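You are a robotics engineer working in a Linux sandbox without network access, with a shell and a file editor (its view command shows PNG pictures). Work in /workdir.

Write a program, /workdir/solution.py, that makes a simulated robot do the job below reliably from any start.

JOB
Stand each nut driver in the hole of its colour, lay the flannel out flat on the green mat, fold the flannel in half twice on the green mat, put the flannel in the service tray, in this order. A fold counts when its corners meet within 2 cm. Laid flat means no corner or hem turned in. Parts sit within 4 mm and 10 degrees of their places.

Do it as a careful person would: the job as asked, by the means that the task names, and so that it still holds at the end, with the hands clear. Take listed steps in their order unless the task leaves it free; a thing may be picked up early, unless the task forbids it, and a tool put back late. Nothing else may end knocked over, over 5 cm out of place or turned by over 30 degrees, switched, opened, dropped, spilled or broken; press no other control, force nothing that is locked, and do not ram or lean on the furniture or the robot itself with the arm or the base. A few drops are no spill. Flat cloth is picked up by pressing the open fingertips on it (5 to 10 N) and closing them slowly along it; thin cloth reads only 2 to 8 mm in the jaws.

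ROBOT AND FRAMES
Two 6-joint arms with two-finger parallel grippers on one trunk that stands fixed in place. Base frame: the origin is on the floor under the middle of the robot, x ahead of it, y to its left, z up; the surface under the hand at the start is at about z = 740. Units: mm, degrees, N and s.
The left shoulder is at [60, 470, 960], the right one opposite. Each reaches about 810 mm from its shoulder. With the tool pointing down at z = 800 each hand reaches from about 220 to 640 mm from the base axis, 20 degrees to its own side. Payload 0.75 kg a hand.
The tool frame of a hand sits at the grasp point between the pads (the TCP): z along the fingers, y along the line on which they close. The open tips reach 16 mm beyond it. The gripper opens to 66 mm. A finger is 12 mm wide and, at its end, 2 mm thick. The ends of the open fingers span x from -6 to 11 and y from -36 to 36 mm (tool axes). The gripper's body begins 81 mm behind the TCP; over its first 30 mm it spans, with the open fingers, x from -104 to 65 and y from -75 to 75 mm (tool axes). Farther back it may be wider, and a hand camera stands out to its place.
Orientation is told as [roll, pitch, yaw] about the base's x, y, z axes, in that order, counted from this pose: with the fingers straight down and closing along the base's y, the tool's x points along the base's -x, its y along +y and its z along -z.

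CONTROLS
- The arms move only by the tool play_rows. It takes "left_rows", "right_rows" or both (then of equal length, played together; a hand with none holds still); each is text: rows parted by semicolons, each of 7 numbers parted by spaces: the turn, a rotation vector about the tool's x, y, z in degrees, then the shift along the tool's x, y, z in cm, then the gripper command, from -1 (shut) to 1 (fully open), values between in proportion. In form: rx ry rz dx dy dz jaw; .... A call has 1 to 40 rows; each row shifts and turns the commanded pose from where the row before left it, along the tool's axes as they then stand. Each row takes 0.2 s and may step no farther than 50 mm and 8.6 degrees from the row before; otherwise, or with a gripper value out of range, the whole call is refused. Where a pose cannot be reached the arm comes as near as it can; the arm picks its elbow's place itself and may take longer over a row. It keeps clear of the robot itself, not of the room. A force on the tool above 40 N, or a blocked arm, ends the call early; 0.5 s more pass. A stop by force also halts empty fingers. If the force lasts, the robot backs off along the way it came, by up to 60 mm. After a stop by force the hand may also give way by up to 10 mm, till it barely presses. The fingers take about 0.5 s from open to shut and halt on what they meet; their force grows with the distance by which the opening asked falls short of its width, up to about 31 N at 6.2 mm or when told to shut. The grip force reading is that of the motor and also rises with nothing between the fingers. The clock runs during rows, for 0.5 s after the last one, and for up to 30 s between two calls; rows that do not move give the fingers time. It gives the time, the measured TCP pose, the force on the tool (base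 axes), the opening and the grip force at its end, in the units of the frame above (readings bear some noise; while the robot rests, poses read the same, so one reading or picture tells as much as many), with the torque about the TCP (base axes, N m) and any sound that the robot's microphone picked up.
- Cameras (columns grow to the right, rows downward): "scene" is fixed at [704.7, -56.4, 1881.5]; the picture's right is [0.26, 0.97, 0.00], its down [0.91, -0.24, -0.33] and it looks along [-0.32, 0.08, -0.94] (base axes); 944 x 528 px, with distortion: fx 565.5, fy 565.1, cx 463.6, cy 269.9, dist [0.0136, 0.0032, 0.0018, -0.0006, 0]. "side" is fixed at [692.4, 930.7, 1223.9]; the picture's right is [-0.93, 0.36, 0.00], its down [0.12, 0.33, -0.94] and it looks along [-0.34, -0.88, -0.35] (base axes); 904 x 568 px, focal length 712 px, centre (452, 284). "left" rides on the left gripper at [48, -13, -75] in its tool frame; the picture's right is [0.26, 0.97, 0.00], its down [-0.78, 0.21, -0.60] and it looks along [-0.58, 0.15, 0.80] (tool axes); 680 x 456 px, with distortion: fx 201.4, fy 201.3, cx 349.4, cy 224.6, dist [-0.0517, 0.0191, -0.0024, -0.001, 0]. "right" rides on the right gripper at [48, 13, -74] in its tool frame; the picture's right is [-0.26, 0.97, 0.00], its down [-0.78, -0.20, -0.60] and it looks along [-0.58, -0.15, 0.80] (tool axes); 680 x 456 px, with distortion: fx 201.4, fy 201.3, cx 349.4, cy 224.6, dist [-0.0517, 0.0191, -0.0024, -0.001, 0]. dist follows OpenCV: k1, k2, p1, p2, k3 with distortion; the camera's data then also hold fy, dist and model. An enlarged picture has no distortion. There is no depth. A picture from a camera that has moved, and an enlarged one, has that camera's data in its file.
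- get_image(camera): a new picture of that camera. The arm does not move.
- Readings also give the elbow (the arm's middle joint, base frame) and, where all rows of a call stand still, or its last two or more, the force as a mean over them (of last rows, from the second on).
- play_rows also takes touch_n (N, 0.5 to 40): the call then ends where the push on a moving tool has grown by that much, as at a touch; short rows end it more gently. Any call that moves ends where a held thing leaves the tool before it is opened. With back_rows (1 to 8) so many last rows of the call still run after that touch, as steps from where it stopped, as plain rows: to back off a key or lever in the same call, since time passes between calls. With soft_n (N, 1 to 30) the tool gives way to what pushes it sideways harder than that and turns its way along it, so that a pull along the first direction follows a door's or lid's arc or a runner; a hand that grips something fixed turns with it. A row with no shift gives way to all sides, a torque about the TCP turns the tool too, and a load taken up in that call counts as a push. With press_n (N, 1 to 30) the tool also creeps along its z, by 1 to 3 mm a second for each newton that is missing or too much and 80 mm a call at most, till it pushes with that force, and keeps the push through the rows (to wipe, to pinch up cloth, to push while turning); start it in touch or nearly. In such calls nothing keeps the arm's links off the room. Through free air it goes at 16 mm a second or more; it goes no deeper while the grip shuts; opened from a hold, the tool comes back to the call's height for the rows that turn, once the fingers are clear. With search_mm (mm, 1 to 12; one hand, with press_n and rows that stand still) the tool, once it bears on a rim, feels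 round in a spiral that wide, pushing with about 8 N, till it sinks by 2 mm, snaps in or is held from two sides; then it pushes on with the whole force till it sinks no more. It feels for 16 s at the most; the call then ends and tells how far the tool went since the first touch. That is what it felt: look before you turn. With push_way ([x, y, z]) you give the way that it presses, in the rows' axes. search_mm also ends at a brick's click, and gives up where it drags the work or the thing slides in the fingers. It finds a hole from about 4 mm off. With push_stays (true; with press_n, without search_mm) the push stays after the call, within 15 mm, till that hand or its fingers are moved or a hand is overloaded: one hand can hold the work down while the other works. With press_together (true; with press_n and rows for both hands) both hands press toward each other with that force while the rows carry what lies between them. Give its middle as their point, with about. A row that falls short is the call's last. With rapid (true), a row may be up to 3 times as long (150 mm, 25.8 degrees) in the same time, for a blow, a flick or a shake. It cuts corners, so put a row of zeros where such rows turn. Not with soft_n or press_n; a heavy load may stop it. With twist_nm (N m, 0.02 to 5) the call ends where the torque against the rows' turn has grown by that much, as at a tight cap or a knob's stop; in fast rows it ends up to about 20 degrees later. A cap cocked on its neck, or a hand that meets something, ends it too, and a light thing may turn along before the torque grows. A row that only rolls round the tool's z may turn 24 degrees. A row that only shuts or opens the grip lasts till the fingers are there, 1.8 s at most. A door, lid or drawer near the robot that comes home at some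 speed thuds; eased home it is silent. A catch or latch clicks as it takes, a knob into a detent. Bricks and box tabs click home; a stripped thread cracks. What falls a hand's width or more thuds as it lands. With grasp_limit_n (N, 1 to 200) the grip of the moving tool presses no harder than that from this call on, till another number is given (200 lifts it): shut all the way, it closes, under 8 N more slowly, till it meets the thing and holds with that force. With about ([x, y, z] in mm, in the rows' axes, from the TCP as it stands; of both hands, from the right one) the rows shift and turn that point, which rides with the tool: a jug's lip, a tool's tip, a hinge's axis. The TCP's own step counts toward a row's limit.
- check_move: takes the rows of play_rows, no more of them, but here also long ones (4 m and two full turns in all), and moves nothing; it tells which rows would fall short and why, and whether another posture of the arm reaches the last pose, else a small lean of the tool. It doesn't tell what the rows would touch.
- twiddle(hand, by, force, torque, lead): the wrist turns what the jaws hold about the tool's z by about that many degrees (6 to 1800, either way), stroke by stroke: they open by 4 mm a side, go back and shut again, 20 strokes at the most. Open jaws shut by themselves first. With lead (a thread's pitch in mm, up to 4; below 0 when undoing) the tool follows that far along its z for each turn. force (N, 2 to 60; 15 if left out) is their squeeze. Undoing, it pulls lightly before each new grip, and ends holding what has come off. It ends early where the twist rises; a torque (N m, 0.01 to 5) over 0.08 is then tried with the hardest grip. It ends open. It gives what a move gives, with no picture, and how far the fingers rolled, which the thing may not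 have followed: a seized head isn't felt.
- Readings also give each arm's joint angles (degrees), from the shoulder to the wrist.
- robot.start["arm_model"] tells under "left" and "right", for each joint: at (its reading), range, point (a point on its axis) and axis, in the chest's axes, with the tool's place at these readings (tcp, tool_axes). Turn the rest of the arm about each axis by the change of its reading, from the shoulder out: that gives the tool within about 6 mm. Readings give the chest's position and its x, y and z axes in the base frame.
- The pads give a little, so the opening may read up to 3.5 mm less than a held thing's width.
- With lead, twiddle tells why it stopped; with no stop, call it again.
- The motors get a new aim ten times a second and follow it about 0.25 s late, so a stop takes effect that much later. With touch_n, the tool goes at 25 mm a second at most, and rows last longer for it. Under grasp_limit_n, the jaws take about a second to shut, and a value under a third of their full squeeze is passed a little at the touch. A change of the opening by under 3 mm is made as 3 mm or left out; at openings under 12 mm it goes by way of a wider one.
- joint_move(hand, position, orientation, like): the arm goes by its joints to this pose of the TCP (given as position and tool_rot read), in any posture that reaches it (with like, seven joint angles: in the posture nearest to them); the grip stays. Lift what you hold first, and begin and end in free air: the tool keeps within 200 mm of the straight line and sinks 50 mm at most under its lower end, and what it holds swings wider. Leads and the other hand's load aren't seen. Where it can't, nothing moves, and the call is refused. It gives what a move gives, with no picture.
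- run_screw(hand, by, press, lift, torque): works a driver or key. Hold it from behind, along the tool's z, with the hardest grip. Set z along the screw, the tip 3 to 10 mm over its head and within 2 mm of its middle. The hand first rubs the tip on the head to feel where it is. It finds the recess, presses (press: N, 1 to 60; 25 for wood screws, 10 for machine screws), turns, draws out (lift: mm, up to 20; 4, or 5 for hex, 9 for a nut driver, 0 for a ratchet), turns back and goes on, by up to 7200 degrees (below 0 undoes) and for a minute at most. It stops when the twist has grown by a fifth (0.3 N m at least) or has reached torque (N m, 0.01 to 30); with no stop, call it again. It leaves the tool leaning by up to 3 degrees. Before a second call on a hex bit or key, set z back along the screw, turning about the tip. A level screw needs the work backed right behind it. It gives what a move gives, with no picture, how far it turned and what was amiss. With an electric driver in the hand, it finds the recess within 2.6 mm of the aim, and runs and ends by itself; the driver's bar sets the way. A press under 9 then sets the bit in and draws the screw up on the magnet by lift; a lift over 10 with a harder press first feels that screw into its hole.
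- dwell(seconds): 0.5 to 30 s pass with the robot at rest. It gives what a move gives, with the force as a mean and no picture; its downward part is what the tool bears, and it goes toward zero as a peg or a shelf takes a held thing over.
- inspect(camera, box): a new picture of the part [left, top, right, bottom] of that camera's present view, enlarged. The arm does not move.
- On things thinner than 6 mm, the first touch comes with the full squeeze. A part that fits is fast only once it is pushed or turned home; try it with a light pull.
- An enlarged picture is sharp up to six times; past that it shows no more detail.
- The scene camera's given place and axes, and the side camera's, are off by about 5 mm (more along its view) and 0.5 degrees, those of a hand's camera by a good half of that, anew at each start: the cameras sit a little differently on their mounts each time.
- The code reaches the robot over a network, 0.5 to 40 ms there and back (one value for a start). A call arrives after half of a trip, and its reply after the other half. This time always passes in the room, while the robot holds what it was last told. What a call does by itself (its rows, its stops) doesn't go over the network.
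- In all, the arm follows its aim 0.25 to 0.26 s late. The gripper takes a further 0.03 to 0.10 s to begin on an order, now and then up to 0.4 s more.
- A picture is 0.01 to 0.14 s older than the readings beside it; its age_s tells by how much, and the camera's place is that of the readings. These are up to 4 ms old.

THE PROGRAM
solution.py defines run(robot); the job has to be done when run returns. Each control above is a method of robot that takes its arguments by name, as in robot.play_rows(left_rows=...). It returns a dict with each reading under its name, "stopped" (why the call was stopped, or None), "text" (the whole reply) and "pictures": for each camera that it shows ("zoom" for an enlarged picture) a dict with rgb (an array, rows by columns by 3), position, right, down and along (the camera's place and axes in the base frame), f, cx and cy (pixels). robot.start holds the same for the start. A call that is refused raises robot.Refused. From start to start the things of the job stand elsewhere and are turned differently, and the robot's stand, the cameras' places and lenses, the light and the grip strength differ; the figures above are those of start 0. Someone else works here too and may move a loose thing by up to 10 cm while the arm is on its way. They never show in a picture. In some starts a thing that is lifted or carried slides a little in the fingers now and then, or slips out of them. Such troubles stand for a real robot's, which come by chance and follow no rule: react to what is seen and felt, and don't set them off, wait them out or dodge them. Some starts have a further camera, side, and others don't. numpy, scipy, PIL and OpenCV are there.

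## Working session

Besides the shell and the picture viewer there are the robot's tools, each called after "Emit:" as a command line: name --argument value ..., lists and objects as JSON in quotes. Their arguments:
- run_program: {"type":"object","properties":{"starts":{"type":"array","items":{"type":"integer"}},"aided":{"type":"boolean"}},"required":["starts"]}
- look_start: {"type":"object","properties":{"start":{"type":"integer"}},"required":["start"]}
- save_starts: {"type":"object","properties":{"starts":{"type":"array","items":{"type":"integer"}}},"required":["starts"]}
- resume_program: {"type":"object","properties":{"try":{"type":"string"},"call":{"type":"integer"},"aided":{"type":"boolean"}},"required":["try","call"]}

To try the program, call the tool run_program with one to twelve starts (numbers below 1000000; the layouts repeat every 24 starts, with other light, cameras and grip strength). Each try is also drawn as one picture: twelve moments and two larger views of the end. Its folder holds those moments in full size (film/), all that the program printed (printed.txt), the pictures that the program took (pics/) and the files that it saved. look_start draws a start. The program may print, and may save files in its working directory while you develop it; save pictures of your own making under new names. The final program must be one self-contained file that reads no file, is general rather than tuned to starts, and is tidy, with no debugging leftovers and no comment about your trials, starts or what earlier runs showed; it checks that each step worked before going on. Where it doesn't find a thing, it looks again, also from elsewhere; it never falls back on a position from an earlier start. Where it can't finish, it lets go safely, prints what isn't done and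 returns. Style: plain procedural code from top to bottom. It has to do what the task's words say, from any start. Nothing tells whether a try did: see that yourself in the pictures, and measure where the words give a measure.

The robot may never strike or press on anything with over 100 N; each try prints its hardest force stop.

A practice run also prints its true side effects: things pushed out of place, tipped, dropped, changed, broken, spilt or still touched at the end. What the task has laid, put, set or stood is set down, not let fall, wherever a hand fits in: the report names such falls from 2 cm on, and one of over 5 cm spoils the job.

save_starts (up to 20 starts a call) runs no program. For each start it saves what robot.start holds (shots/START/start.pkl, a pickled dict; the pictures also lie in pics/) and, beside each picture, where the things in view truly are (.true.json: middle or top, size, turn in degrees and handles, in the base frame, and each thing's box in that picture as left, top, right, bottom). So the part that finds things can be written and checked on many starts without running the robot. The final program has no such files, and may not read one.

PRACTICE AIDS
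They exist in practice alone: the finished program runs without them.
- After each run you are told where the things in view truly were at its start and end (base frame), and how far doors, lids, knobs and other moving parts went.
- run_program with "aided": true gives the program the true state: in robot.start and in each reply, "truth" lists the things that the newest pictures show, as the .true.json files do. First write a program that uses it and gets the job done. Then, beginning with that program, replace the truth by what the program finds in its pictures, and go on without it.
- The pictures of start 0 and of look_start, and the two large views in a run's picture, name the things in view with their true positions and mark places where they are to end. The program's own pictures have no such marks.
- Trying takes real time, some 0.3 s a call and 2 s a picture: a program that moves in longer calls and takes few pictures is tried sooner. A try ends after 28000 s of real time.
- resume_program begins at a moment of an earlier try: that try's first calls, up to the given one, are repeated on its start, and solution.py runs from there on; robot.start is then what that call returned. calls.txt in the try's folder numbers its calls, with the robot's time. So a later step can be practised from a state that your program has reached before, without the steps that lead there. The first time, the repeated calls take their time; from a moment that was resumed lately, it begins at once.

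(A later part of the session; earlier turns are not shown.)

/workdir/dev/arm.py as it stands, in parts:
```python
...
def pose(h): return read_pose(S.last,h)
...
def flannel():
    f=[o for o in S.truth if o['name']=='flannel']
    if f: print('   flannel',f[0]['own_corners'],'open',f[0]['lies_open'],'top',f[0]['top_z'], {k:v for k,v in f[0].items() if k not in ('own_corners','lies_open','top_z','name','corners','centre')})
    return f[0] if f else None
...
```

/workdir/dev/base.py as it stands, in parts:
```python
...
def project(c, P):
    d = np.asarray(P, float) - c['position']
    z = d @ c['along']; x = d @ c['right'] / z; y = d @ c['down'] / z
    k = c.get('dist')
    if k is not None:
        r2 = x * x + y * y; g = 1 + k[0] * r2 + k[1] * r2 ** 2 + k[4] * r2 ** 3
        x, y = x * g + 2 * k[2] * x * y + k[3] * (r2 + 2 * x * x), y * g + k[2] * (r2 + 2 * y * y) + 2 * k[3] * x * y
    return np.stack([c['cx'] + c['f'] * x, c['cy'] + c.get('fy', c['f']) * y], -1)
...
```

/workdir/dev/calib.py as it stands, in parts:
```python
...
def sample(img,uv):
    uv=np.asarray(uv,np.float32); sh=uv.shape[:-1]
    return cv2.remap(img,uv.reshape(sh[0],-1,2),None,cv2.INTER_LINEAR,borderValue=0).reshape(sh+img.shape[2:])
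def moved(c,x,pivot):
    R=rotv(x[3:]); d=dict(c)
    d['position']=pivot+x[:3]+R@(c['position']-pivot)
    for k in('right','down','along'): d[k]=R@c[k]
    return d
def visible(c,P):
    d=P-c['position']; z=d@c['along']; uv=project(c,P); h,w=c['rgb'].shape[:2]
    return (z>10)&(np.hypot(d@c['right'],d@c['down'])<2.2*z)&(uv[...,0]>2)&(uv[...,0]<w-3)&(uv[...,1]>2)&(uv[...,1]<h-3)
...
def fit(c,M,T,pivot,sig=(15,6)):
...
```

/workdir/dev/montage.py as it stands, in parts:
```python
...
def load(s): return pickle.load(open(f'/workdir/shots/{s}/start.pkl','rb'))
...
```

View /workdir/dev/v.jpg

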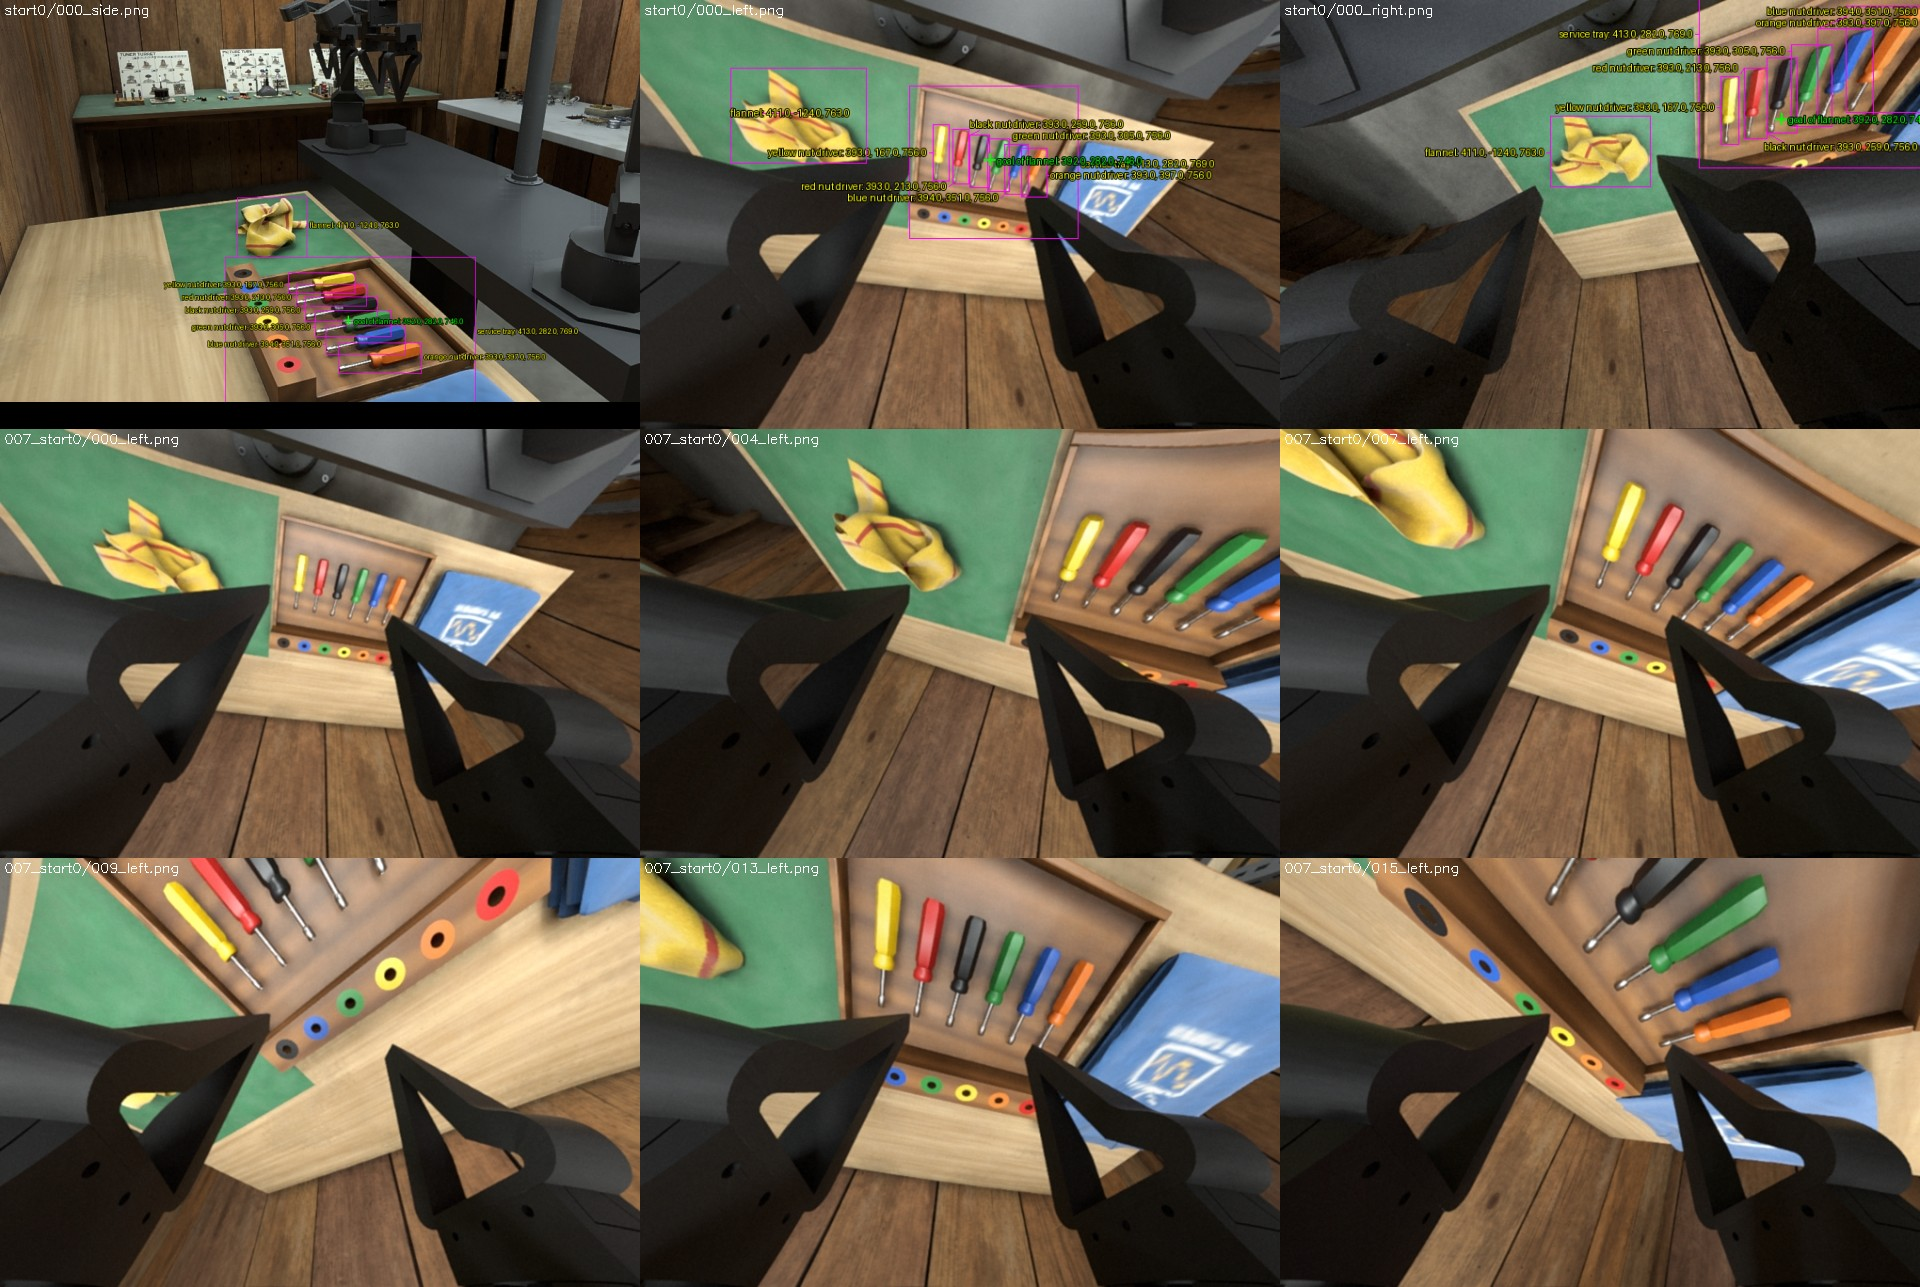

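```bash
cd /workdir; cat > dev/cols.py <<'E'
exec(open('/workdir/dev/calib.py').read().split("if __name__")[0])
import json
out={}
lay=[]
for s in range(24):
    st=pickle.load(open(f'shots/{s}/start.pkl','rb')); tj=json.load(open(f'shots/{s}/pics/000_scene.true.json'))['things']
    T=np.array([o for o in tj if o['name']=='service tray' and 'centre' in o][0]['centre']); M=np.array([T[0]+27,T[1]-410,740.])
    lay.append((s,int(M[0]),int(M[1])))
    c=st['pictures']['scene']; o=fit(c,M,T,M); c=moved(c,o[0],M)
    def col(P):
        P=np.array(P,float).reshape(-1,1,3); v=visible(c,P).ravel()
        return np.median(sample(c['rgb'].astype(np.float32),project(c,P)).reshape(-1,3)[v],0) if v.any() else np.full(3,np.nan)
    a=np.linspace(0,6.28,16)
    d={}
    for i,n in enumerate('black blue green yellow orange red'.split()):
        d['ring '+n]=col(np.c_[T[0]+121+11.5*np.cos(a),T[1]-130+52*i+11.5*np.sin(a),a*0+798])
    for i,n in enumerate('yellow red black green blue orange'.split()):
        d['hand '+n]=col([[T[0]-20-x,T[1]-115+46*i+y,764] for x in (10,20,30,40,50) for y in (-5,0,5)])
    d['rail']=col([[T[0]+121+x,T[1]-104+52*i,798] for i in range(5) for x in(-15,0,15)])
    d['floor']=col([[T[0]+70,T[1]-104+52*i,746] for i in range(5)]+[[T[0]-100,T[1]-104+52*i,746] for i in range(5)])
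    d['mat']=col([[M[0]+x,M[1]+y,740] for x in(-180,0,180) for y in(-210,0,210)])
    d['table']=col([[M[0]+230,M[1]+y,740] for y in(-210,-100,0,100,210)])
    for k,v in d.items(): out.setdefault(k,[]).append(v)
print(lay)
np.set_printoptions(precision=2)
for k,v in out.items():
    v=np.array(v); l=np.log(v+8); ch=np.c_[l[:,0]-l[:,1],l[:,2]-l[:,1]]
    print('%-12s'%k,np.nanmedian(v,0).round(0),'G',np.nanpercentile(v[:,1],[5,95]).round(0),'r/g',np.nanpercentile(ch[:,0],[5,50,95]),'b/g',np.nanpercentile(ch[:,1],[5,50,95]))
print({k:(type(v).__name__) for k,v in st['pictures']['left'].items()}); print({k:v for k,v in st['pictures']['left'].items() if k!='rgb'})
E
python3 dev/cols.py; grep -i -m5 "short" runs/00*/calls.txt | cut -c1-400; grep -i -h -m3 "short" runs/00*/printed.txt | cut -c1-300; head -c 900 runs/005_start0/calls.txt
```

```text
[(0, 440, -128), (1, 490, -178), (2, 440, -328), (3, 490, -78), (4, 490, -78), (5, 540, -178), (6, 440, -228), (7, 590, -178), (8, 490, -178), (9, 490, -178), (10, 490, -378), (11, 440, -328), (12, 440, -228), (13, 440, -128), (14, 390, 22), (15, 490, -78), (16, 490, -178), (17, 490, -178), (18, 490, -278), (19, 440, -128), (20, 440, -278), (21, 440, -228), (22, 440, -228), (23, 440, -228)]
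ring black   [139. 139. 135.] G [110. 180.] r/g [-0.09  0.01  0.06] b/g [-0.1  -0.01  0.05]
ring blue    [140. 165. 226.] G [141. 206.] r/g [-0.23 -0.15 -0.07] b/g [0.16 0.3  0.38]
ring green   [138. 195. 140.] G [170. 247.] r/g [-0.43 -0.33 -0.19] b/g [-0.42 -0.31 -0.17]
ring yellow  [250. 237. 139.] G [216. 255.] r/g [-0.    0.04  0.09] b/g [-0.7  -0.5  -0.22]
ring orange  [249. 169. 118.] G [144. 220.] r/g [0.14 0.35 0.46] b/g [-0.49 -0.35 -0.15]
ring red     [228. 106.  97.] G [ 82. 176.] r/g [0.34 0.73 0.93] b/g [-0.14 -0.04  0.01]
hand yellow  [249. 235. 132.] G [215. 253.] r/g [0.   0.04 0.11] b/g [-0.74 -0.56 -0.39]
hand red     [231. 118. 115.] G [ 98. 149.] r/g [0.49 0.61 0.75] b/g [-0.1  -0.04  0.02]
hand black   [108. 111. 111.] G [ 83. 140.] r/g [-0.07  0.03  0.08] b/g [-0.1  -0.01  0.06]
hand green   [116. 178. 122.] G [162. 226.] r/g [-0.52 -0.4  -0.31] b/g [-0.51 -0.36 -0.26]
hand blue    [104. 134. 206.] G [114. 173.] r/g [-0.31 -0.23 -0.14] b/g [0.32 0.4  0.47]
hand orange  [247. 158.  99.] G [121. 197.] r/g [0.18 0.41 0.55] b/g [-0.61 -0.43 -0.24]
rail         [182. 144. 118.] G [125. 182.] r/g [0.1  0.21 0.27] b/g [-0.31 -0.2  -0.11]
floor        [167. 135. 113.] G [124. 175.] r/g [0.1  0.2  0.26] b/g [-0.27 -0.19 -0.12]
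mat          [ 88. 131.  97.] G [114. 149.] r/g [-0.42 -0.34 -0.29] b/g [-0.38 -0.29 -0.21]
table        [178. 152. 116.] G [133. 180.] r/g [0.07 0.16 0.2 ] b/g [-0.32 -0.24 -0.18]
{'position': 'ndarray', 'right': 'ndarray', 'down': 'ndarray', 'along': 'ndarray', 'f': 'float', 'cx': 'float', 'cy': 'float', 'fy': 'float', 'dist': 'ndarray', 'model': 'str', 'age_s': 'float', 'rgb': 'ndarray'}
{'position': array([ 222.8,   90.2, 1183.4]), 'right': array([-0.25,  0.97,  0.02]), 'down': array([0.78, 0.19, 0.59]), 'along': array([ 0.57,  0.16, -0.81]), 'f': 201.4, 'cx': 349.4, 'cy': 224.6, 'fy': 201.3, 'dist': array([-0.05,  0.02, -0.  , -0.  ,  0.  ]), 'model': 'radial', 'age_s': 0.042}
left hand would fall short: row 1 (row 1: joint 2 at its end (1 is at the shoulder); short by 227.0 mm and 0.0 degrees; no clear posture reaches the last pose from here) dict_keys(['stopped', 'text', 'left hand would fall short', 'truth', 'pictures'])
1 2.2 s play_rows
2 4.9 s play_rows
3 7.0 s play_rows
4 7.9 s play_rows
5 14.2 s play_rows
6 19.1 s play_rows
7 19.1 s inspect
8 25.2 s play_rows
9 26.3 s play_rows
10 27.4 s play_rows
11 30.9 s play_rows
12 30.9 s inspect
13 30.9 s inspect
```

```bash
mkdir -p /workdir/src && cd /workdir && cat > src/a_geometry.py <<'E'
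"""Stand six nut drivers in their holes, then spread, fold and stow a flannel.

Units are mm, degrees and N in the robot's base frame. A pose is a pair (position, axes).
"""
import time, pickle  # DEV
from types import SimpleNamespace

import cv2
import numpy as np
from scipy import ndimage
from scipy.optimize import least_squares, linear_sum_assignment
from scipy.spatial.transform import Rotation

HANDS = ("left", "right")
UP = np.array([0.0, 0.0, 1.0])
FINGERS_DOWN = np.diag([-1.0, 1.0, -1.0])

# The arms.
SHOULDER = {"left": np.array([60.0, 470.0, 960.0]), "right": np.array([60.0, -470.0, 960.0])}
JOINT_SIGN = {"left": np.array([-1, 1, 1, -1, 1, -1]), "right": np.ones(6)}
JOINT_LOW = np.array([-170.0, -100.0, 22.0, -171.0, -101.0, -171.0])
JOINT_HIGH = np.array([170.0, 68.6, 172.0, 171.0, 122.0, 171.0])
UPPER_ARM, FOREARM, WRIST = np.array([59.5, 0.0, 300.0]), 300.0, 199.75
TIP = np.array([5.0, 0.0, 16.0])  # between the fingertips, in the tool's axes
FULLY_OPEN = 66.0

# The workplace. The tray's x runs from its near wall to its rail, from the row of holes.
TABLE_Z = 740.0
MAT_HALF = np.array([200.0, 235.0])
RAIL_Z, TRAY_FLOOR_Z = 798.0, 746.0
TRAY_OUTSIDE = ((-267.0, -165.0), (25.0, 165.0))
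TRAY_INSIDE = ((-259.0, -157.0), (-25.0, 157.0))
HOLE_PITCH, RING_RADIUS = 52.0, 16.0

S = SimpleNamespace()  # what the program knows of the robot and the room


class Trouble(Exception):
    """A step could not be carried out."""


# ---------------------------------------------------------------- geometry

def unit(v):
    v = np.asarray(v, float)
    return v / (np.linalg.norm(v, axis=-1, keepdims=True) + 1e-12)


def length(v):
    return np.linalg.norm(v, axis=-1)


def at_height(xy, z):
    xy = np.asarray(xy, float)[..., :2]
    return np.concatenate([xy, np.full(xy.shape[:-1] + (1,), float(z))], -1)


def heading(v):
    return np.degrees(np.arctan2(v[1], v[0]))


def direction(angle):
    return np.array([np.cos(np.radians(angle)), np.sin(np.radians(angle))])


def across(v):
    return np.array([-v[1], v[0]])


def wrap(angle, period=360.0):
    return (angle + period / 2) % period - period / 2


def turned(vector):
    return cv2.Rodrigues(np.radians(np.asarray(vector, float)))[0]


def turn_of(axes):
    return Rotation.from_matrix(axes).as_rotvec(degrees=True)


def about_z(angle):
    c, s = direction(angle)
    return np.array([[c, -s, 0.0], [s, c, 0.0], [0.0, 0.0, 1.0]])


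def about_y(angle):
    c, s = direction(angle)
    return np.array([[c, 0.0, s], [0.0, 1.0, 0.0], [-s, 0.0, c]])


def tool_axes(yaw, lean=0.0):
    """Fingers down and closing across the yaw, their tips leaning toward the yaw."""
    return about_z(yaw) @ about_y(-lean) @ FINGERS_DOWN


def to_frame(frame, xy):
    """Base coordinates into those of a flat frame (x, y, yaw)."""
    return (np.asarray(xy, float)[..., :2] - frame[:2]) @ about_z(frame[2])[:2, :2]


def from_frame(frame, xy):
    return frame[:2] + np.asarray(xy, float)[..., :2] @ about_z(frame[2])[:2, :2].T


def within(frame, box, xy, margin=0.0):
    local = to_frame(frame, xy)
    return np.all((local > np.subtract(box[0], margin)) & (local < np.add(box[1], margin)), -1)


# ---------------------------------------------------------------- kinematics

def arm_chain(hand, q):
    """The tool's pose, with the axes of the six joints and a point on each."""
    waist = about_z(q[0])
    fore = waist @ about_y(q[1] + q[2])
    roll = fore @ about_z(q[3])
    axes = roll @ about_y(q[4]) @ about_z(q[5])
    elbow = SHOULDER[hand] + waist @ about_y(q[1]) @ UPPER_ARM
    wrist = elbow + FOREARM * fore[:, 2]
    spins = np.array([UP, waist[:, 1], waist[:, 1], fore[:, 2], roll[:, 1], axes[:, 2]])
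    points = np.array([SHOULDER[hand], SHOULDER[hand], elbow, wrist, wrist, wrist])
    return wrist + WRIST * axes[:, 2], axes, spins, points


def tool_pose(hand, q):
    return arm_chain(hand, q)[:2]


def tip_pose(hand, q, point=TIP):
    position, axes = tool_pose(hand, q)
    return position + axes @ point, axes


def solve_near(hand, place, axes, near, point=TIP, freedom=8.0, limited=True):
    """Joint angles close to `near` that bring a point of the tool to a place.

    The orientation gives way at the joints' ends and where the wrist is straight.
    """
    low, high = (JOINT_LOW + S.offset[hand], JOINT_HIGH + S.offset[hand]) if limited else (-999, 999)
    q = np.clip(near, low, high)
    for _ in range(25):
        position, now, spins, points = arm_chain(hand, q)
        position = position + now @ point
        slope = np.vstack([np.radians(np.cross(spins, position - points).T) * 8, spins.T,
                           np.eye(6) / freedom])
        error = np.r_[(place - position) * 8, turn_of(axes @ now.T), (near - q) / freedom]
        step = np.linalg.lstsq(slope, error, rcond=None)[0]
        stuck = ((q >= high) & (step > 0)) | ((q <= low) & (step < 0))
        if stuck.any():
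            step = np.linalg.lstsq(slope * ~stuck, error, rcond=None)[0]
        size = np.abs(step).max()
        q = np.clip(q + step * min(1.0, 12.0 / (size + 1e-9)), low, high)
        if size < 0.01:
            break
    return q


def postures(hand, place, axes, point=TIP, margin=0.0):
    """All joint angles within the joints' ranges that give exactly this pose."""
    wrist = place - axes @ (point + WRIST * UP) - SHOULDER[hand]
    out, upper = np.hypot(wrist[0], wrist[1]), length(UPPER_ARM)
    cosine = (wrist @ wrist - upper ** 2 - FOREARM ** 2) / (2 * upper * FOREARM)
    if abs(cosine) > 1:
        return []
    bend, crank = np.degrees(np.arccos(cosine)), heading(UPPER_ARM[[2, 0]])
    q1, q3 = heading(wrist), bend + crank
    q2 = heading([wrist[2], out]) - heading([upper, 0] + FOREARM * direction(bend)) - crank
    rest = (about_z(q1) @ about_y(q2 + q3)).T @ axes
    q4, q6 = heading(rest[:2, 2]), heading([-rest[2, 0], rest[2, 1]])
    q5 = np.degrees(np.arccos(np.clip(rest[2, 2], -1, 1)))
    found = [np.array([q1, q2, q3, q4, q5, q6]),
             np.array([q1, q2, q3, wrap(q4 + 180), -q5, wrap(q6 + 180)])]
    return [q for q in found if np.all(q - S.offset[hand] > JOINT_LOW + margin)
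            and np.all(q - S.offset[hand] < JOINT_HIGH - margin)]


E
cat > src/b_cameras.py <<'E'
# ---------------------------------------------------------------- cameras

def project(camera, points):
    d = np.asarray(points, float) - camera["position"]
    depth = np.maximum(d @ camera["along"], 1e-3)
    x, y = d @ camera["right"] / depth, d @ camera["down"] / depth
    k = camera.get("dist")
    if k is not None:
        r2 = np.minimum(x * x + y * y, 9.0)
        gain = 1 + k[0] * r2 + k[1] * r2 ** 2 + k[4] * r2 ** 3
        x, y = (x * gain + 2 * k[2] * x * y + k[3] * (r2 + 2 * x * x),
                y * gain + k[2] * (r2 + 2 * y * y) + 2 * k[3] * x * y)
    return np.stack([camera["cx"] + camera["f"] * x,
                     camera["cy"] + camera.get("fy", camera["f"]) * y], -1)


def sight_lines(camera, pixels):
    lens = np.array([[camera["f"], 0, camera["cx"]],
                     [0, camera.get("fy", camera["f"]), camera["cy"]], [0, 0, 1]])
    dist = np.zeros(5) if camera.get("dist") is None else np.asarray(camera["dist"], float)
    xy = cv2.undistortPointsIter(np.asarray(pixels, float).reshape(-1, 1, 2), lens, dist,
                                 None, None, (3, 30, 1e-6)).reshape(-1, 2)
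    return unit(xy[:, :1] * camera["right"] + xy[:, 1:] * camera["down"] + camera["along"])


def meet_level(origin, rays, z):
    """Where sight lines meet a level plane; those that miss it end far away."""
    return origin + rays * ((origin[2] - z) / np.maximum(-rays[..., 2:], 1e-3))


def in_picture(camera, points, border=2):
    pixels = project(camera, points)
    height, width = camera["rgb"].shape[:2]
    return np.all((pixels > border) & (pixels < np.array([width, height]) - 1 - border), -1)


def sample(image, pixels):
    grid = np.clip(np.asarray(pixels, np.float32), -9, 9999)
    values = cv2.remap(image, grid.reshape(len(grid), -1, 2), None, cv2.INTER_LINEAR)
    return values.reshape(grid.shape[:-1] + image.shape[2:])


def top_view(camera, centre, half, z, cell=1.0):
    """The picture laid on a level plane: colours, places and validity, indexed by x, y."""
    half = np.broadcast_to(half, 2)
    xs, ys = (centre[i] + np.arange(-half[i], half[i] + cell / 2, cell) for i in (0, 1))
    places = at_height(np.stack(np.meshgrid(xs, ys, indexing="ij"), -1), z)
    image = camera["rgb"].astype(np.float32)
    blur = 0.4 * cell * camera["f"] / length(at_height(centre, z) - camera["position"])
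    if blur > 0.5:
        image = cv2.GaussianBlur(image, (0, 0), blur)
    return sample(image, project(camera, places)), places[..., :2], in_picture(camera, places)


def tint(rgb):
    """Red and blue against green, on a log scale: free of the brightness."""
    level = np.log(np.asarray(rgb, np.float32) + 8)
    return np.stack([level[..., 0] - level[..., 1], level[..., 2] - level[..., 1]], -1)


def shifted(camera, rotation, shift):
    moved = dict(camera, position=rotation @ camera["position"] + shift)
    for key in ("right", "down", "along"):
        moved[key] = rotation @ camera[key]
    return moved


def camera_error(name, reading, offset, mount):
    """The rigid motion from a camera's given pose to its true one."""
    if name == "scene":
        rotation = turned(mount[3:])
        return rotation, S.scene_place + mount[:3] - rotation @ S.scene_place
    read_place, read_axes = tool_pose(name, reading)
    place, axes = tool_pose(name, reading + offset)
    lens = S.lens_place[name]
    rotation = axes @ turned(mount[3:]) @ read_axes.T
    return rotation, place + axes @ (lens + mount[:3]) - rotation @ (read_place + read_axes @ lens)


def corrected(name, picture, reading=None):
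    return shifted(picture, *camera_error(name, reading, S.offset.get(name), S.mount[name]))


def take_picture(name):
    picture = S.robot.get_image(camera=name)["pictures"][name]
    return corrected(name, picture, S.reading.get(name))


def take_close_up(name, points):
    """An enlarged picture that holds these points, as far as the camera sees them."""
    lens = S.first_picture[name]
    if name in HANDS:
        first_place, first_axes = S.first_pose[name]
        place, axes = tool_pose(name, S.reading[name])
        rotation = axes @ first_axes.T
        lens = shifted(lens, rotation, place - rotation @ first_place)
    size = np.array(lens["rgb"].shape[1::-1], float)
    pixels = np.clip(project(corrected(name, lens, S.reading.get(name)), points), 0, size)
    low, high = pixels.min(0), pixels.max(0)
    half = np.maximum((high - low) / 2, size / 14)
    middle = np.clip((low + high) / 2, half, size - half)
    box = [int(round(v)) for v in np.r_[middle - half, middle + half]]
    reply = S.robot.inspect(camera=name, box=box)
    S.truth = reply.get("truth")  # DEV
    return corrected(name, reply["pictures"]["zoom"], S.reading.get(name))


def square_round(centre, half, z):
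    return at_height(centre[:2] + half * np.array([[-1, -1], [1, -1], [1, 1], [-1, 1]]), z)


E
cat > src/c_landmarks.py <<'E'
# ---------------------------------------------------------------- the mat and the holes

COLOURS = {"black": (0.0, 0.0), "blue": (-0.35, 0.5), "green": (-0.5, -0.45),
           "yellow": (0.05, -0.75), "orange": (0.5, -0.6), "red": (0.9, -0.05)}
MAT_SIDES = np.array([[1.0, 0.0], [0.0, 1.0], [-1.0, 0.0], [0.0, -1.0]])


def is_green(rgb):
    shade = tint(rgb)
    return (shade[..., 0] < -0.12) & (shade[..., 1] < -0.05) & (rgb[..., 1] > 30)


def mat_outline(picture):
    """Pixels where the green of the mat meets the bare table, and the outward way at each."""
    image = picture["rgb"].astype(np.float32)
    green = is_green(cv2.GaussianBlur(image, (0, 0), 1.0)).astype(np.uint8)
    green = cv2.morphologyEx(green, cv2.MORPH_OPEN, np.ones((7, 7), np.uint8))
    contours = [c[::5, 0] for c in cv2.findContours(green, cv2.RETR_EXTERNAL, cv2.CHAIN_APPROX_NONE)[0]
                if cv2.contourArea(c) > 1200]
    if not contours:
        return np.zeros((0, 2)), np.zeros((0, 2))
    pixels = np.vstack(contours).astype(float)
    slope = np.gradient(cv2.GaussianBlur(green.astype(np.float32), (0, 0), 3.0))
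    outward = -unit(sample(np.dstack(slope[::-1]), pixels))
    steps = np.arange(-4.0, 4.1, 0.5)
    for _ in range(2):
        profile = sample(image, pixels[:, None] + steps[:, None] * outward[:, None])
        inner, outer = profile[:, :3].mean(1), profile[:, -3:].mean(1)
        rise = outer[:, 0] - inner[:, 0]
        share = (profile[..., 0] - inner[:, :1]) / np.maximum(rise, 1.0)[:, None]
        pixels = pixels + np.clip(4.25 - 0.5 * share.sum(1), -3, 3)[:, None] * outward
    shade = tint(outer)
    good = (is_green(inner) & (rise > 30) & (outer[:, 1] > inner[:, 1])
            & (shade[:, 0] > -0.05) & (shade[:, 0] < 0.4) & (shade[:, 1] > -0.62))
    return pixels[good], outward[good]


def find_mat(camera):
    """The mat's frame (x, y, yaw), with its short side along the frame's x."""
    pixels, outward = mat_outline(camera)
    if len(pixels) < 40:
        return None
    places, ways = outline_on_table(camera, pixels, outward)
    near = length(places - S.work_centre) < 900
    places, ways = places[near], ways[near]
    yaw = np.degrees(np.angle(np.sum((ways[:, 0] + 1j * ways[:, 1]) ** 4))) / 4
    best = (0, None)
    for turn in (yaw, wrap(yaw + 90, 180)):
        local, normal = to_frame(np.array([0, 0, turn]), places), to_frame(np.array([0, 0, turn]), ways)
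        middle, votes = np.zeros(2), 0
        for i in (0, 1):
            side = np.abs(normal[:, i]) > 0.9
            guesses = local[side, i] - np.sign(normal[side, i]) * MAT_HALF[i]
            if len(guesses) == 0:
                return None
            support = (np.abs(guesses[:, None] - guesses) < 12).sum(1)
            middle[i] = np.median(guesses[np.abs(guesses - guesses[support.argmax()]) < 12])
            votes += support.max()
        if votes > best[0]:
            best = (votes, np.r_[about_z(turn)[:2, :2] @ middle, turn])
    return best[1] if best[0] > 40 else None


def outline_on_table(camera, pixels, outward):
    along = outward[:, ::-1] * [-1, 1]
    places, beside, beyond = (meet_level(camera["position"], sight_lines(camera, p), TABLE_Z)[:, :2]
                              for p in (pixels, pixels + along, pixels + outward))
    ways = unit(beside - places)[:, ::-1] * [-1, 1]
    return places, ways * np.sign(np.sum(ways * (beyond - places), 1))[:, None]


def mat_sightings(camera, picture):
    """Sight lines of the uncorrected picture to the mat's sides, with the side of each."""
    pixels, outward = mat_outline(picture)
    if len(pixels) < 5:
        return np.zeros((0, 3)), np.zeros(0, int)
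    places, ways = outline_on_table(camera, pixels, outward)
    match = to_frame(np.array([0, 0, S.mat[2]]), ways) @ MAT_SIDES.T
    side = match.argmax(1)
    miss = np.sum(to_frame(S.mat, places) * MAT_SIDES[side], 1) - MAT_HALF[side % 2]
    good = (match.max(1) > 0.93) & (np.abs(miss) < 0.3 * length(at_height(places, TABLE_Z) - camera["position"]))
    if S.tray is not None:
        rays = sight_lines(camera, pixels)
        for z in (TABLE_Z + 30, RAIL_Z):
            good &= ~within(S.tray, TRAY_OUTSIDE, meet_level(camera["position"], rays, z), 6)
    return sight_lines(picture, pixels)[good], side[good]


def band_mean(view, inner, outer):
    """Mean colour and its scatter in a ring round each cell of a top view."""
    radius = np.hypot(*np.mgrid[-outer:outer + 1, -outer:outer + 1])
    kernel = ((radius >= inner) & (radius <= outer)).astype(np.float32)
    kernel /= kernel.sum()
    mean = cv2.filter2D(view, -1, kernel)
    scatter = cv2.filter2D(view * view, -1, kernel) - mean * mean
    return mean, np.sqrt(np.maximum(scatter.sum(-1), 0))


def ring_middle(camera, guess):
    """The middle of a coloured ring from its outer edge, or None where too little is seen."""
    middle = np.array(guess[:2], float)
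    spokes = direction(np.arange(0, 360, 7.5)).T
    radii = np.arange(RING_RADIUS - 5, RING_RADIUS + 5.1, 0.5)
    image = camera["rgb"].astype(np.float32)
    for _ in range(3):
        points = at_height(middle + radii[:, None] * spokes[:, None], RAIL_Z)
        profile = sample(image, project(camera, points))
        inner, outer = profile[:, :4].mean(1), profile[:, -4:].mean(1)
        paint, wood = np.median(inner, 0), np.median(outer, 0)
        contrast = length(paint - wood)
        good = ((length(inner - paint) < 0.5 * contrast) & (length(outer - wood) < 0.6 * contrast)
                & in_picture(camera, points).all(1))
        if good.sum() < 22 or contrast < 20:
            return None
        span = inner - outer
        share = np.sum((profile - outer[:, None]) * span[:, None], -1) / (length(span)[:, None] ** 2 + 1)
        edge = radii[0] - 0.25 + 0.5 * np.clip(share, -0.1, 1.1).sum(1)
        fit = least_squares(lambda x: np.r_[spokes[good] @ x[:2] + x[2] - edge[good], x[2] - RING_RADIUS],
                            [0, 0, RING_RADIUS], loss="soft_l1", f_scale=0.4)
        middle += fit.x[:2]
    return middle if abs(fit.x[2] - RING_RADIUS) < 1.5 and np.median(np.abs(fit.fun)) < 0.7 else None


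def find_rings(camera, centre, half):
    """The rings round empty holes near a place: a list of (middle, tint)."""
    view, places, _ = top_view(camera, centre, np.add(half, 24), RAIL_Z)
    core, _ = band_mean(view, 0, 3)
    paint, mottle = band_mean(view, 9, 13)
    wood, grain = band_mean(view, 19, 22)
    score = np.minimum(length(paint - wood), 2 * length(paint - core)) / (mottle + 0.5 * grain + 10)
    score[(core.max(-1) > 0.85 * paint.max(-1)) | (wood[..., 0] < wood[..., 2])] = 0
    peaks = np.argwhere((score == ndimage.maximum_filter(score, 31)) & (score > 0.6))
    rings = []
    for i, j in sorted(peaks, key=lambda ij: -score[tuple(ij)])[:12]:
        middle = ring_middle(camera, places[i, j])
        if middle is not None:
            rings.append((middle, tint(paint[i, j]) - tint(wood[i, j]) + [0.25, -0.25]))
    return rings


def colour_cost(shade, colour):
    """How unlike a named colour a tint is; paler and deeper tints of it count little."""
    model = np.array(COLOURS[colour])
    strength = np.clip(shade @ model / (model @ model + 1e-6), 0.55, 2.5)
    return length(shade - strength[..., None] * model) / np.maximum(strength, 1.0)


def name_rings(rings):
    """Each colour's ring among those that stand in one row."""
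    if len(rings) > 2:
        places = np.array([middle for middle, _ in rings])
        rows = []
        for a in places:
            for b in places:
                if 0.8 < length(b - a) / HOLE_PITCH < 2.2:
                    local = to_frame(np.r_[a, heading(b - a)], places)
                    rows.append((np.abs(local[:, 1]) < 9) & (np.abs(wrap(local[:, 0], HOLE_PITCH)) < 12))
        rings = [ring for ring, kept in zip(rings, max(rows, key=np.sum, default=[])) if kept]
    if not rings:
        return {}
    names = list(COLOURS)
    cost = np.array([[colour_cost(shade, colour) for colour in names] for _, shade in rings])
    return {names[j]: rings[i][0] for i, j in zip(*linear_sum_assignment(cost)) if cost[i, j] < 0.4}


def tray_frame(holes):
    """The tray's frame from its row of holes; its x points away from the robot."""
    places = np.array(list(holes.values()))
    middle = places.mean(0)
    out = across(np.linalg.svd(places - middle)[2][0])
    return np.r_[middle, heading(out if out @ middle > 0 else -out)]


# ---------------------------------------------------------------- calibration

def fit_model(views):
    """Fit the joints' offsets, the cameras' mounts, the mat and the holes to all sightings."""
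    names = list(S.holes)
    spread = np.r_[np.tile(np.r_[[1.5] * 3, [3.0] * 3, [3.0] * 3, [0.3] * 3], 2), [6.0] * 3, [0.5] * 3]

    def unpack(x):
        offset = {"left": x[0:6], "right": x[12:18]}
        mount = {"left": x[6:12], "right": x[18:24], "scene": x[24:30]}
        return offset, mount, x[30:33], dict(zip(names, x[33:].reshape(-1, 2)))

    def misses(x):
        offset, mount, mat, holes = unpack(x)
        normals = MAT_SIDES @ about_z(mat[2])[:2, :2].T
        anchors = at_height(mat[:2] + normals * np.tile(MAT_HALF, 2)[:, None], TABLE_Z)
        runs = at_height(normals[:, ::-1] * [-1, 1], 0)
        out = [0.6 * x[:30] / spread]
        for view in views:
            rotation, shift = camera_error(view.name, view.reading, offset.get(view.name), mount[view.name])
            eye = rotation @ view.picture["position"] + shift
            planes = unit(np.cross(anchors - eye, runs))[view.sides]
            sharpness = 200.0 if view.name in HANDS else 500.0
            out.append(sharpness * np.sum(planes * (view.rays @ rotation.T), 1))
            for colour, ray in view.rings.items():
                out.append(3 * sharpness * (unit(at_height(holes[colour], RAIL_Z) - eye) - rotation @ ray))
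        return np.concatenate(out)

    x = np.r_[S.offset["left"], S.mount["left"], S.offset["right"], S.mount["right"], S.mount["scene"],
              S.mat, np.ravel([S.holes[name] for name in names])]
    for scale in (6.0, 1.0):
        fit = least_squares(misses, x, loss="cauchy", f_scale=scale, x_scale="jac", max_nfev=25, ftol=1e-4)
        x = fit.x
    S.offset, S.mount, S.mat, S.holes = unpack(x)
    return np.median(np.abs(fit.fun))


def read_views(views, with_rings):
    """Find the mat's sides, and the rings, in the calibration pictures."""
    for view in views:
        camera = corrected(view.name, view.picture, view.reading)
        view.rays, view.sides = mat_sightings(camera, view.picture)
        view.rings = {}
        for colour, hole in S.holes.items() if with_rings else ():
            if length(at_height(hole, RAIL_Z) - camera["position"]) > 2.2 * camera["f"]:
                continue
            for middle, _ in find_rings(camera, hole, 6):
                if length(middle - hole) < 18:
                    pixel = project(camera, at_height(middle, RAIL_Z))
                    view.rings[colour] = sight_lines(view.picture, pixel)[0]


E
cat > dev/lib.py <<'E'
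import glob, json, sys
for f in sorted(glob.glob('/workdir/src/[a-y]_*.py')): exec(compile(open(f).read(), f, 'exec'))
np.set_printoptions(precision=1, suppress=True, linewidth=200)
def read_pose0(r,h): return np.array(r[h+'_position'],float), Rotation.from_euler('xyz',r[h+'_tool_rot'],degrees=True).as_matrix()@FINGERS_DOWN
def blank(st):
    S.offset={h:np.zeros(6) for h in HANDS}; S.mount={n:np.zeros(6) for n in HANDS+('scene',)}
    S.scene_place=st['pictures']['scene']['position']; S.tray=None; S.work_centre=np.array([450.,0]); S.holes={}
    S.lens_place={}
    for h in HANDS:
        p,R=read_pose0(st,h); S.lens_place[h]=R.T@(st['pictures'][h]['position']-p)
def truth_of(s):
    tj=json.load(open(f'/workdir/shots/{s}/pics/000_scene.true.json'))['things']
    T=np.array([o for o in tj if o['name']=='service tray' and 'centre' in o][0]['centre']); return T,np.array([T[0]+27,T[1]-410,740.])
E
cat > dev/t1.py <<'E'
exec(open('/workdir/dev/lib.py').read())
order='black blue green yellow orange red'.split()
for s in range(24):
    st=pickle.load(open(f'shots/{s}/start.pkl','rb')); blank(st); T,M=truth_of(s)
    c=st['pictures']['scene']; t=time.time(); m=find_mat(c)
    R=find_rings(c,np.array([500.,100]),(350,600)); H=name_rings(R)
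    print(s,'mat',m-[M[0],M[1],0],len(R),'holes',[(n[:3],(H[n]-[T[0]+121,T[1]-130+52*i]).round().tolist()) if n in H else '--' for i,n in enumerate(order)],'%.1fs'%(time.time()-t))
E
python3 dev/t1.py
```

```text
0 mat [4.6 0.4 0.2] 8 holes [('bla', [4.0, 3.0]), ('blu', [3.0, 3.0]), ('gre', [3.0, 3.0]), ('yel', [3.0, 4.0]), ('ora', [3.0, 4.0]), ('red', [3.0, 4.0])] 0.8s
1 mat [-4.7  1.5  0.4] 6 holes [('bla', [-6.0, 4.0]), ('blu', [-7.0, 5.0]), ('gre', [-7.0, 5.0]), ('yel', [-7.0, 5.0]), ('ora', [-8.0, 6.0]), ('red', [-8.0, 6.0])] 0.7s
2 mat [ 2.7 -0.8 -0. ] 6 holes [('bla', [3.0, 1.0]), ('blu', [3.0, 1.0]), ('gre', [2.0, 1.0]), ('yel', [3.0, 1.0]), ('ora', [3.0, 2.0]), ('red', [3.0, 2.0])] 0.7s
3 mat [ 8.5 -4.5  0. ] 6 holes [('bla', [8.0, -4.0]), ('blu', [8.0, -3.0]), ('gre', [8.0, -3.0]), ('yel', [8.0, -3.0]), ('ora', [8.0, -4.0]), ('red', [8.0, -4.0])] 0.7s
4 mat [-0.5 12.1  0.2] 6 holes [('bla', [-1.0, 12.0]), ('blu', [-1.0, 12.0]), ('gre', [-1.0, 12.0]), ('yel', [-1.0, 13.0]), ('ora', [-1.0, 13.0]), ('red', [-2.0, 13.0])] 0.7s
5 mat [-1.4 -5.2 -0.3] 6 holes [('bla', [1.0, -9.0]), ('blu', [1.0, -9.0]), ('gre', [1.0, -10.0]), ('yel', [2.0, -10.0]), ('ora', [2.0, -11.0]), ('red', [3.0, -12.0])] 0.7s
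6 mat [-4.5  0.9 -0.1] 6 holes [('bla', [-4.0, 0.0]), ('blu', [-4.0, -0.0]), ('gre', [-4.0, -0.0]), ('yel', [-4.0, -0.0]), ('ora', [-4.0, -0.0]), ('red', [-4.0, -0.0])] 0.7s
7 mat [-4.6  6.8  0.2] 7 holes [('bla', [-5.0, 6.0]), ('blu', [-5.0, 6.0]), ('gre', [-5.0, 6.0]), ('yel', [-5.0, 6.0]), ('ora', [-5.0, 6.0]), ('red', [-5.0, 6.0])] 0.8s
8 mat [ 9.2 -5.8  0.1] 7 holes [('bla', [7.0, 1.0]), ('blu', [7.0, 2.0]), ('gre', [6.0, 2.0]), ('yel', [6.0, 3.0]), ('ora', [6.0, 3.0]), ('red', [5.0, 4.0])] 0.7s
9 mat [-2.1  2.8 -0.4] 6 holes [('bla', [-3.0, 2.0]), ('blu', [-3.0, 2.0]), ('gre', [-3.0, 1.0]), ('yel', [-4.0, 1.0]), ('ora', [-4.0, 1.0]), ('red', [-4.0, 1.0])] 0.6s
10 mat [  3.5 -11.7   0.3] 6 holes [('bla', [3.0, -9.0]), ('blu', [3.0, -9.0]), ('gre', [3.0, -9.0]), ('yel', [3.0, -9.0]), ('ora', [3.0, -9.0]), ('red', [3.0, -9.0])] 0.7s
11 mat [ 9.2  4.9 -0.2] 6 holes [('bla', [9.0, 6.0]), ('blu', [9.0, 6.0]), ('gre', [9.0, 7.0]), ('yel', [9.0, 7.0]), ('ora', [9.0, 7.0]), ('red', [9.0, 8.0])] 0.7s
12 mat [ -2.2 -11.1   0.2] 6 holes [('bla', [-3.0, -9.0]), ('blu', [-3.0, -9.0]), ('gre', [-4.0, -9.0]), ('yel', [-4.0, -9.0]), ('ora', [-4.0, -9.0]), ('red', [-4.0, -10.0])] 0.6s
13 mat [1.2 7.4 0. ] 6 holes [('bla', [1.0, 11.0]), ('blu', [1.0, 12.0]), ('gre', [1.0, 12.0]), ('yel', [0.0, 13.0]), ('ora', [0.0, 13.0]), ('red', [0.0, 14.0])] 0.7s
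14 mat [-6.2 -7.2 -0.4] 6 holes [('bla', [-3.0, -8.0]), ('blu', [-3.0, -8.0]), ('gre', [-3.0, -8.0]), ('yel', [-2.0, -8.0]), ('ora', [-2.0, -8.0]), ('red', [-1.0, -9.0])] 0.6s
15 mat [ 4.   0.7 -0.4] 6 holes [('bla', [5.0, 2.0]), ('blu', [5.0, 2.0]), ('gre', [6.0, 2.0]), ('yel', [6.0, 2.0]), ('ora', [6.0, 3.0]), ('red', [7.0, 3.0])] 0.7s
16 mat [-7.1 -5.9  0.1] 6 holes [('bla', [-7.0, -4.0]), ('blu', [-8.0, -4.0]), ('gre', [-8.0, -4.0]), ('yel', [-8.0, -4.0]), ('ora', [-8.0, -4.0]), ('red', [-8.0, -4.0])] 0.7s
17 mat [ 4.1  7.5 -1. ] 6 holes [('bla', [7.0, 10.0]), ('blu', [7.0, 11.0]), ('gre', [7.0, 11.0]), ('yel', [8.0, 12.0]), ('ora', [9.0, 13.0]), ('red', [9.0, 14.0])] 0.7s
18 mat [14.9 -4.  -0.2] 5 holes [('bla', [14.0, 50.0]), '--', ('gre', [14.0, -2.0]), ('yel', [15.0, 50.0]), ('ora', [15.0, -54.0]), '--'] 0.8s
19 mat [-2.4  1.9  0.4] 6 holes [('bla', [-4.0, 2.0]), ('blu', [-4.0, 2.0]), ('gre', [-5.0, 2.0]), ('yel', [-5.0, 2.0]), ('ora', [-5.0, 2.0]), ('red', [-5.0, 3.0])] 0.7s
20 mat [-10.8  10.8   0.1] 7 holes [('bla', [-11.0, 11.0]), ('blu', [-12.0, 12.0]), ('gre', [-12.0, 12.0]), ('yel', [-12.0, 12.0]), ('ora', [-12.0, 12.0]), ('red', [-12.0, 13.0])] 0.7s
21 mat [ 4.3 -4.5  0.1] 6 holes [('bla', [2.0, 1.0]), ('blu', [2.0, 1.0]), ('gre', [2.0, 2.0]), ('yel', [2.0, 2.0]), ('ora', [1.0, 3.0]), ('red', [1.0, 3.0])] 0.7s
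22 mat [0.2 0.  0. ] 6 holes [('bla', [-1.0, -1.0]), ('blu', [-1.0, -1.0]), ('gre', [-1.0, -1.0]), ('yel', [-1.0, -1.0]), ('ora', [-1.0, -2.0]), ('red', [-2.0, -2.0])] 0.7s
23 mat [ 5.4 -0.5 -1.2] 6 holes [('bla', [5.0, 2.0]), ('blu', [5.0, 2.0]), ('gre', [5.0, 3.0]), ('yel', [5.0, 3.0]), ('ora', [5.0, 4.0]), ('red', [5.0, 4.0])] 0.7s
```

```bash
cd /workdir && cat > dev/t2.py <<'E'
exec(open('/workdir/dev/lib.py').read())
ims=[]
for s in (18,0,5,13):
    st=pickle.load(open(f'shots/{s}/start.pkl','rb')); blank(st); T,M=truth_of(s)
    c=st['pictures']['scene']; v,_,_=top_view(c,(T[:2]+M[:2])/2,(220,420),RAIL_Z); ims.append(v[...,::-1])
    np.set_printoptions(precision=2)
    if s==18:
        for m,t in find_rings(c,np.array([500.,100]),(350,600)): print(m,t)
cv2.imwrite('dev/v.jpg',np.vstack([np.hstack(ims[:2]),np.hstack(ims[2:])]))
E
python3 dev/t2.py
```

```text
[598.5  156.01] [ 0.09 -0.16]
[598.24  51.6 ] [ 0.01 -0.04]
[598.74 208.25] [ 0.09 -0.22]
[598.29 103.83] [-0.04 -0.26]
[598.39  -0.76] [ 0.09 -0.12][ WARN:0@1.028] global loadsave.cpp:1063 imwrite_ Unsupported depth image for selected encoder is fallbacked to CV_8U.
```

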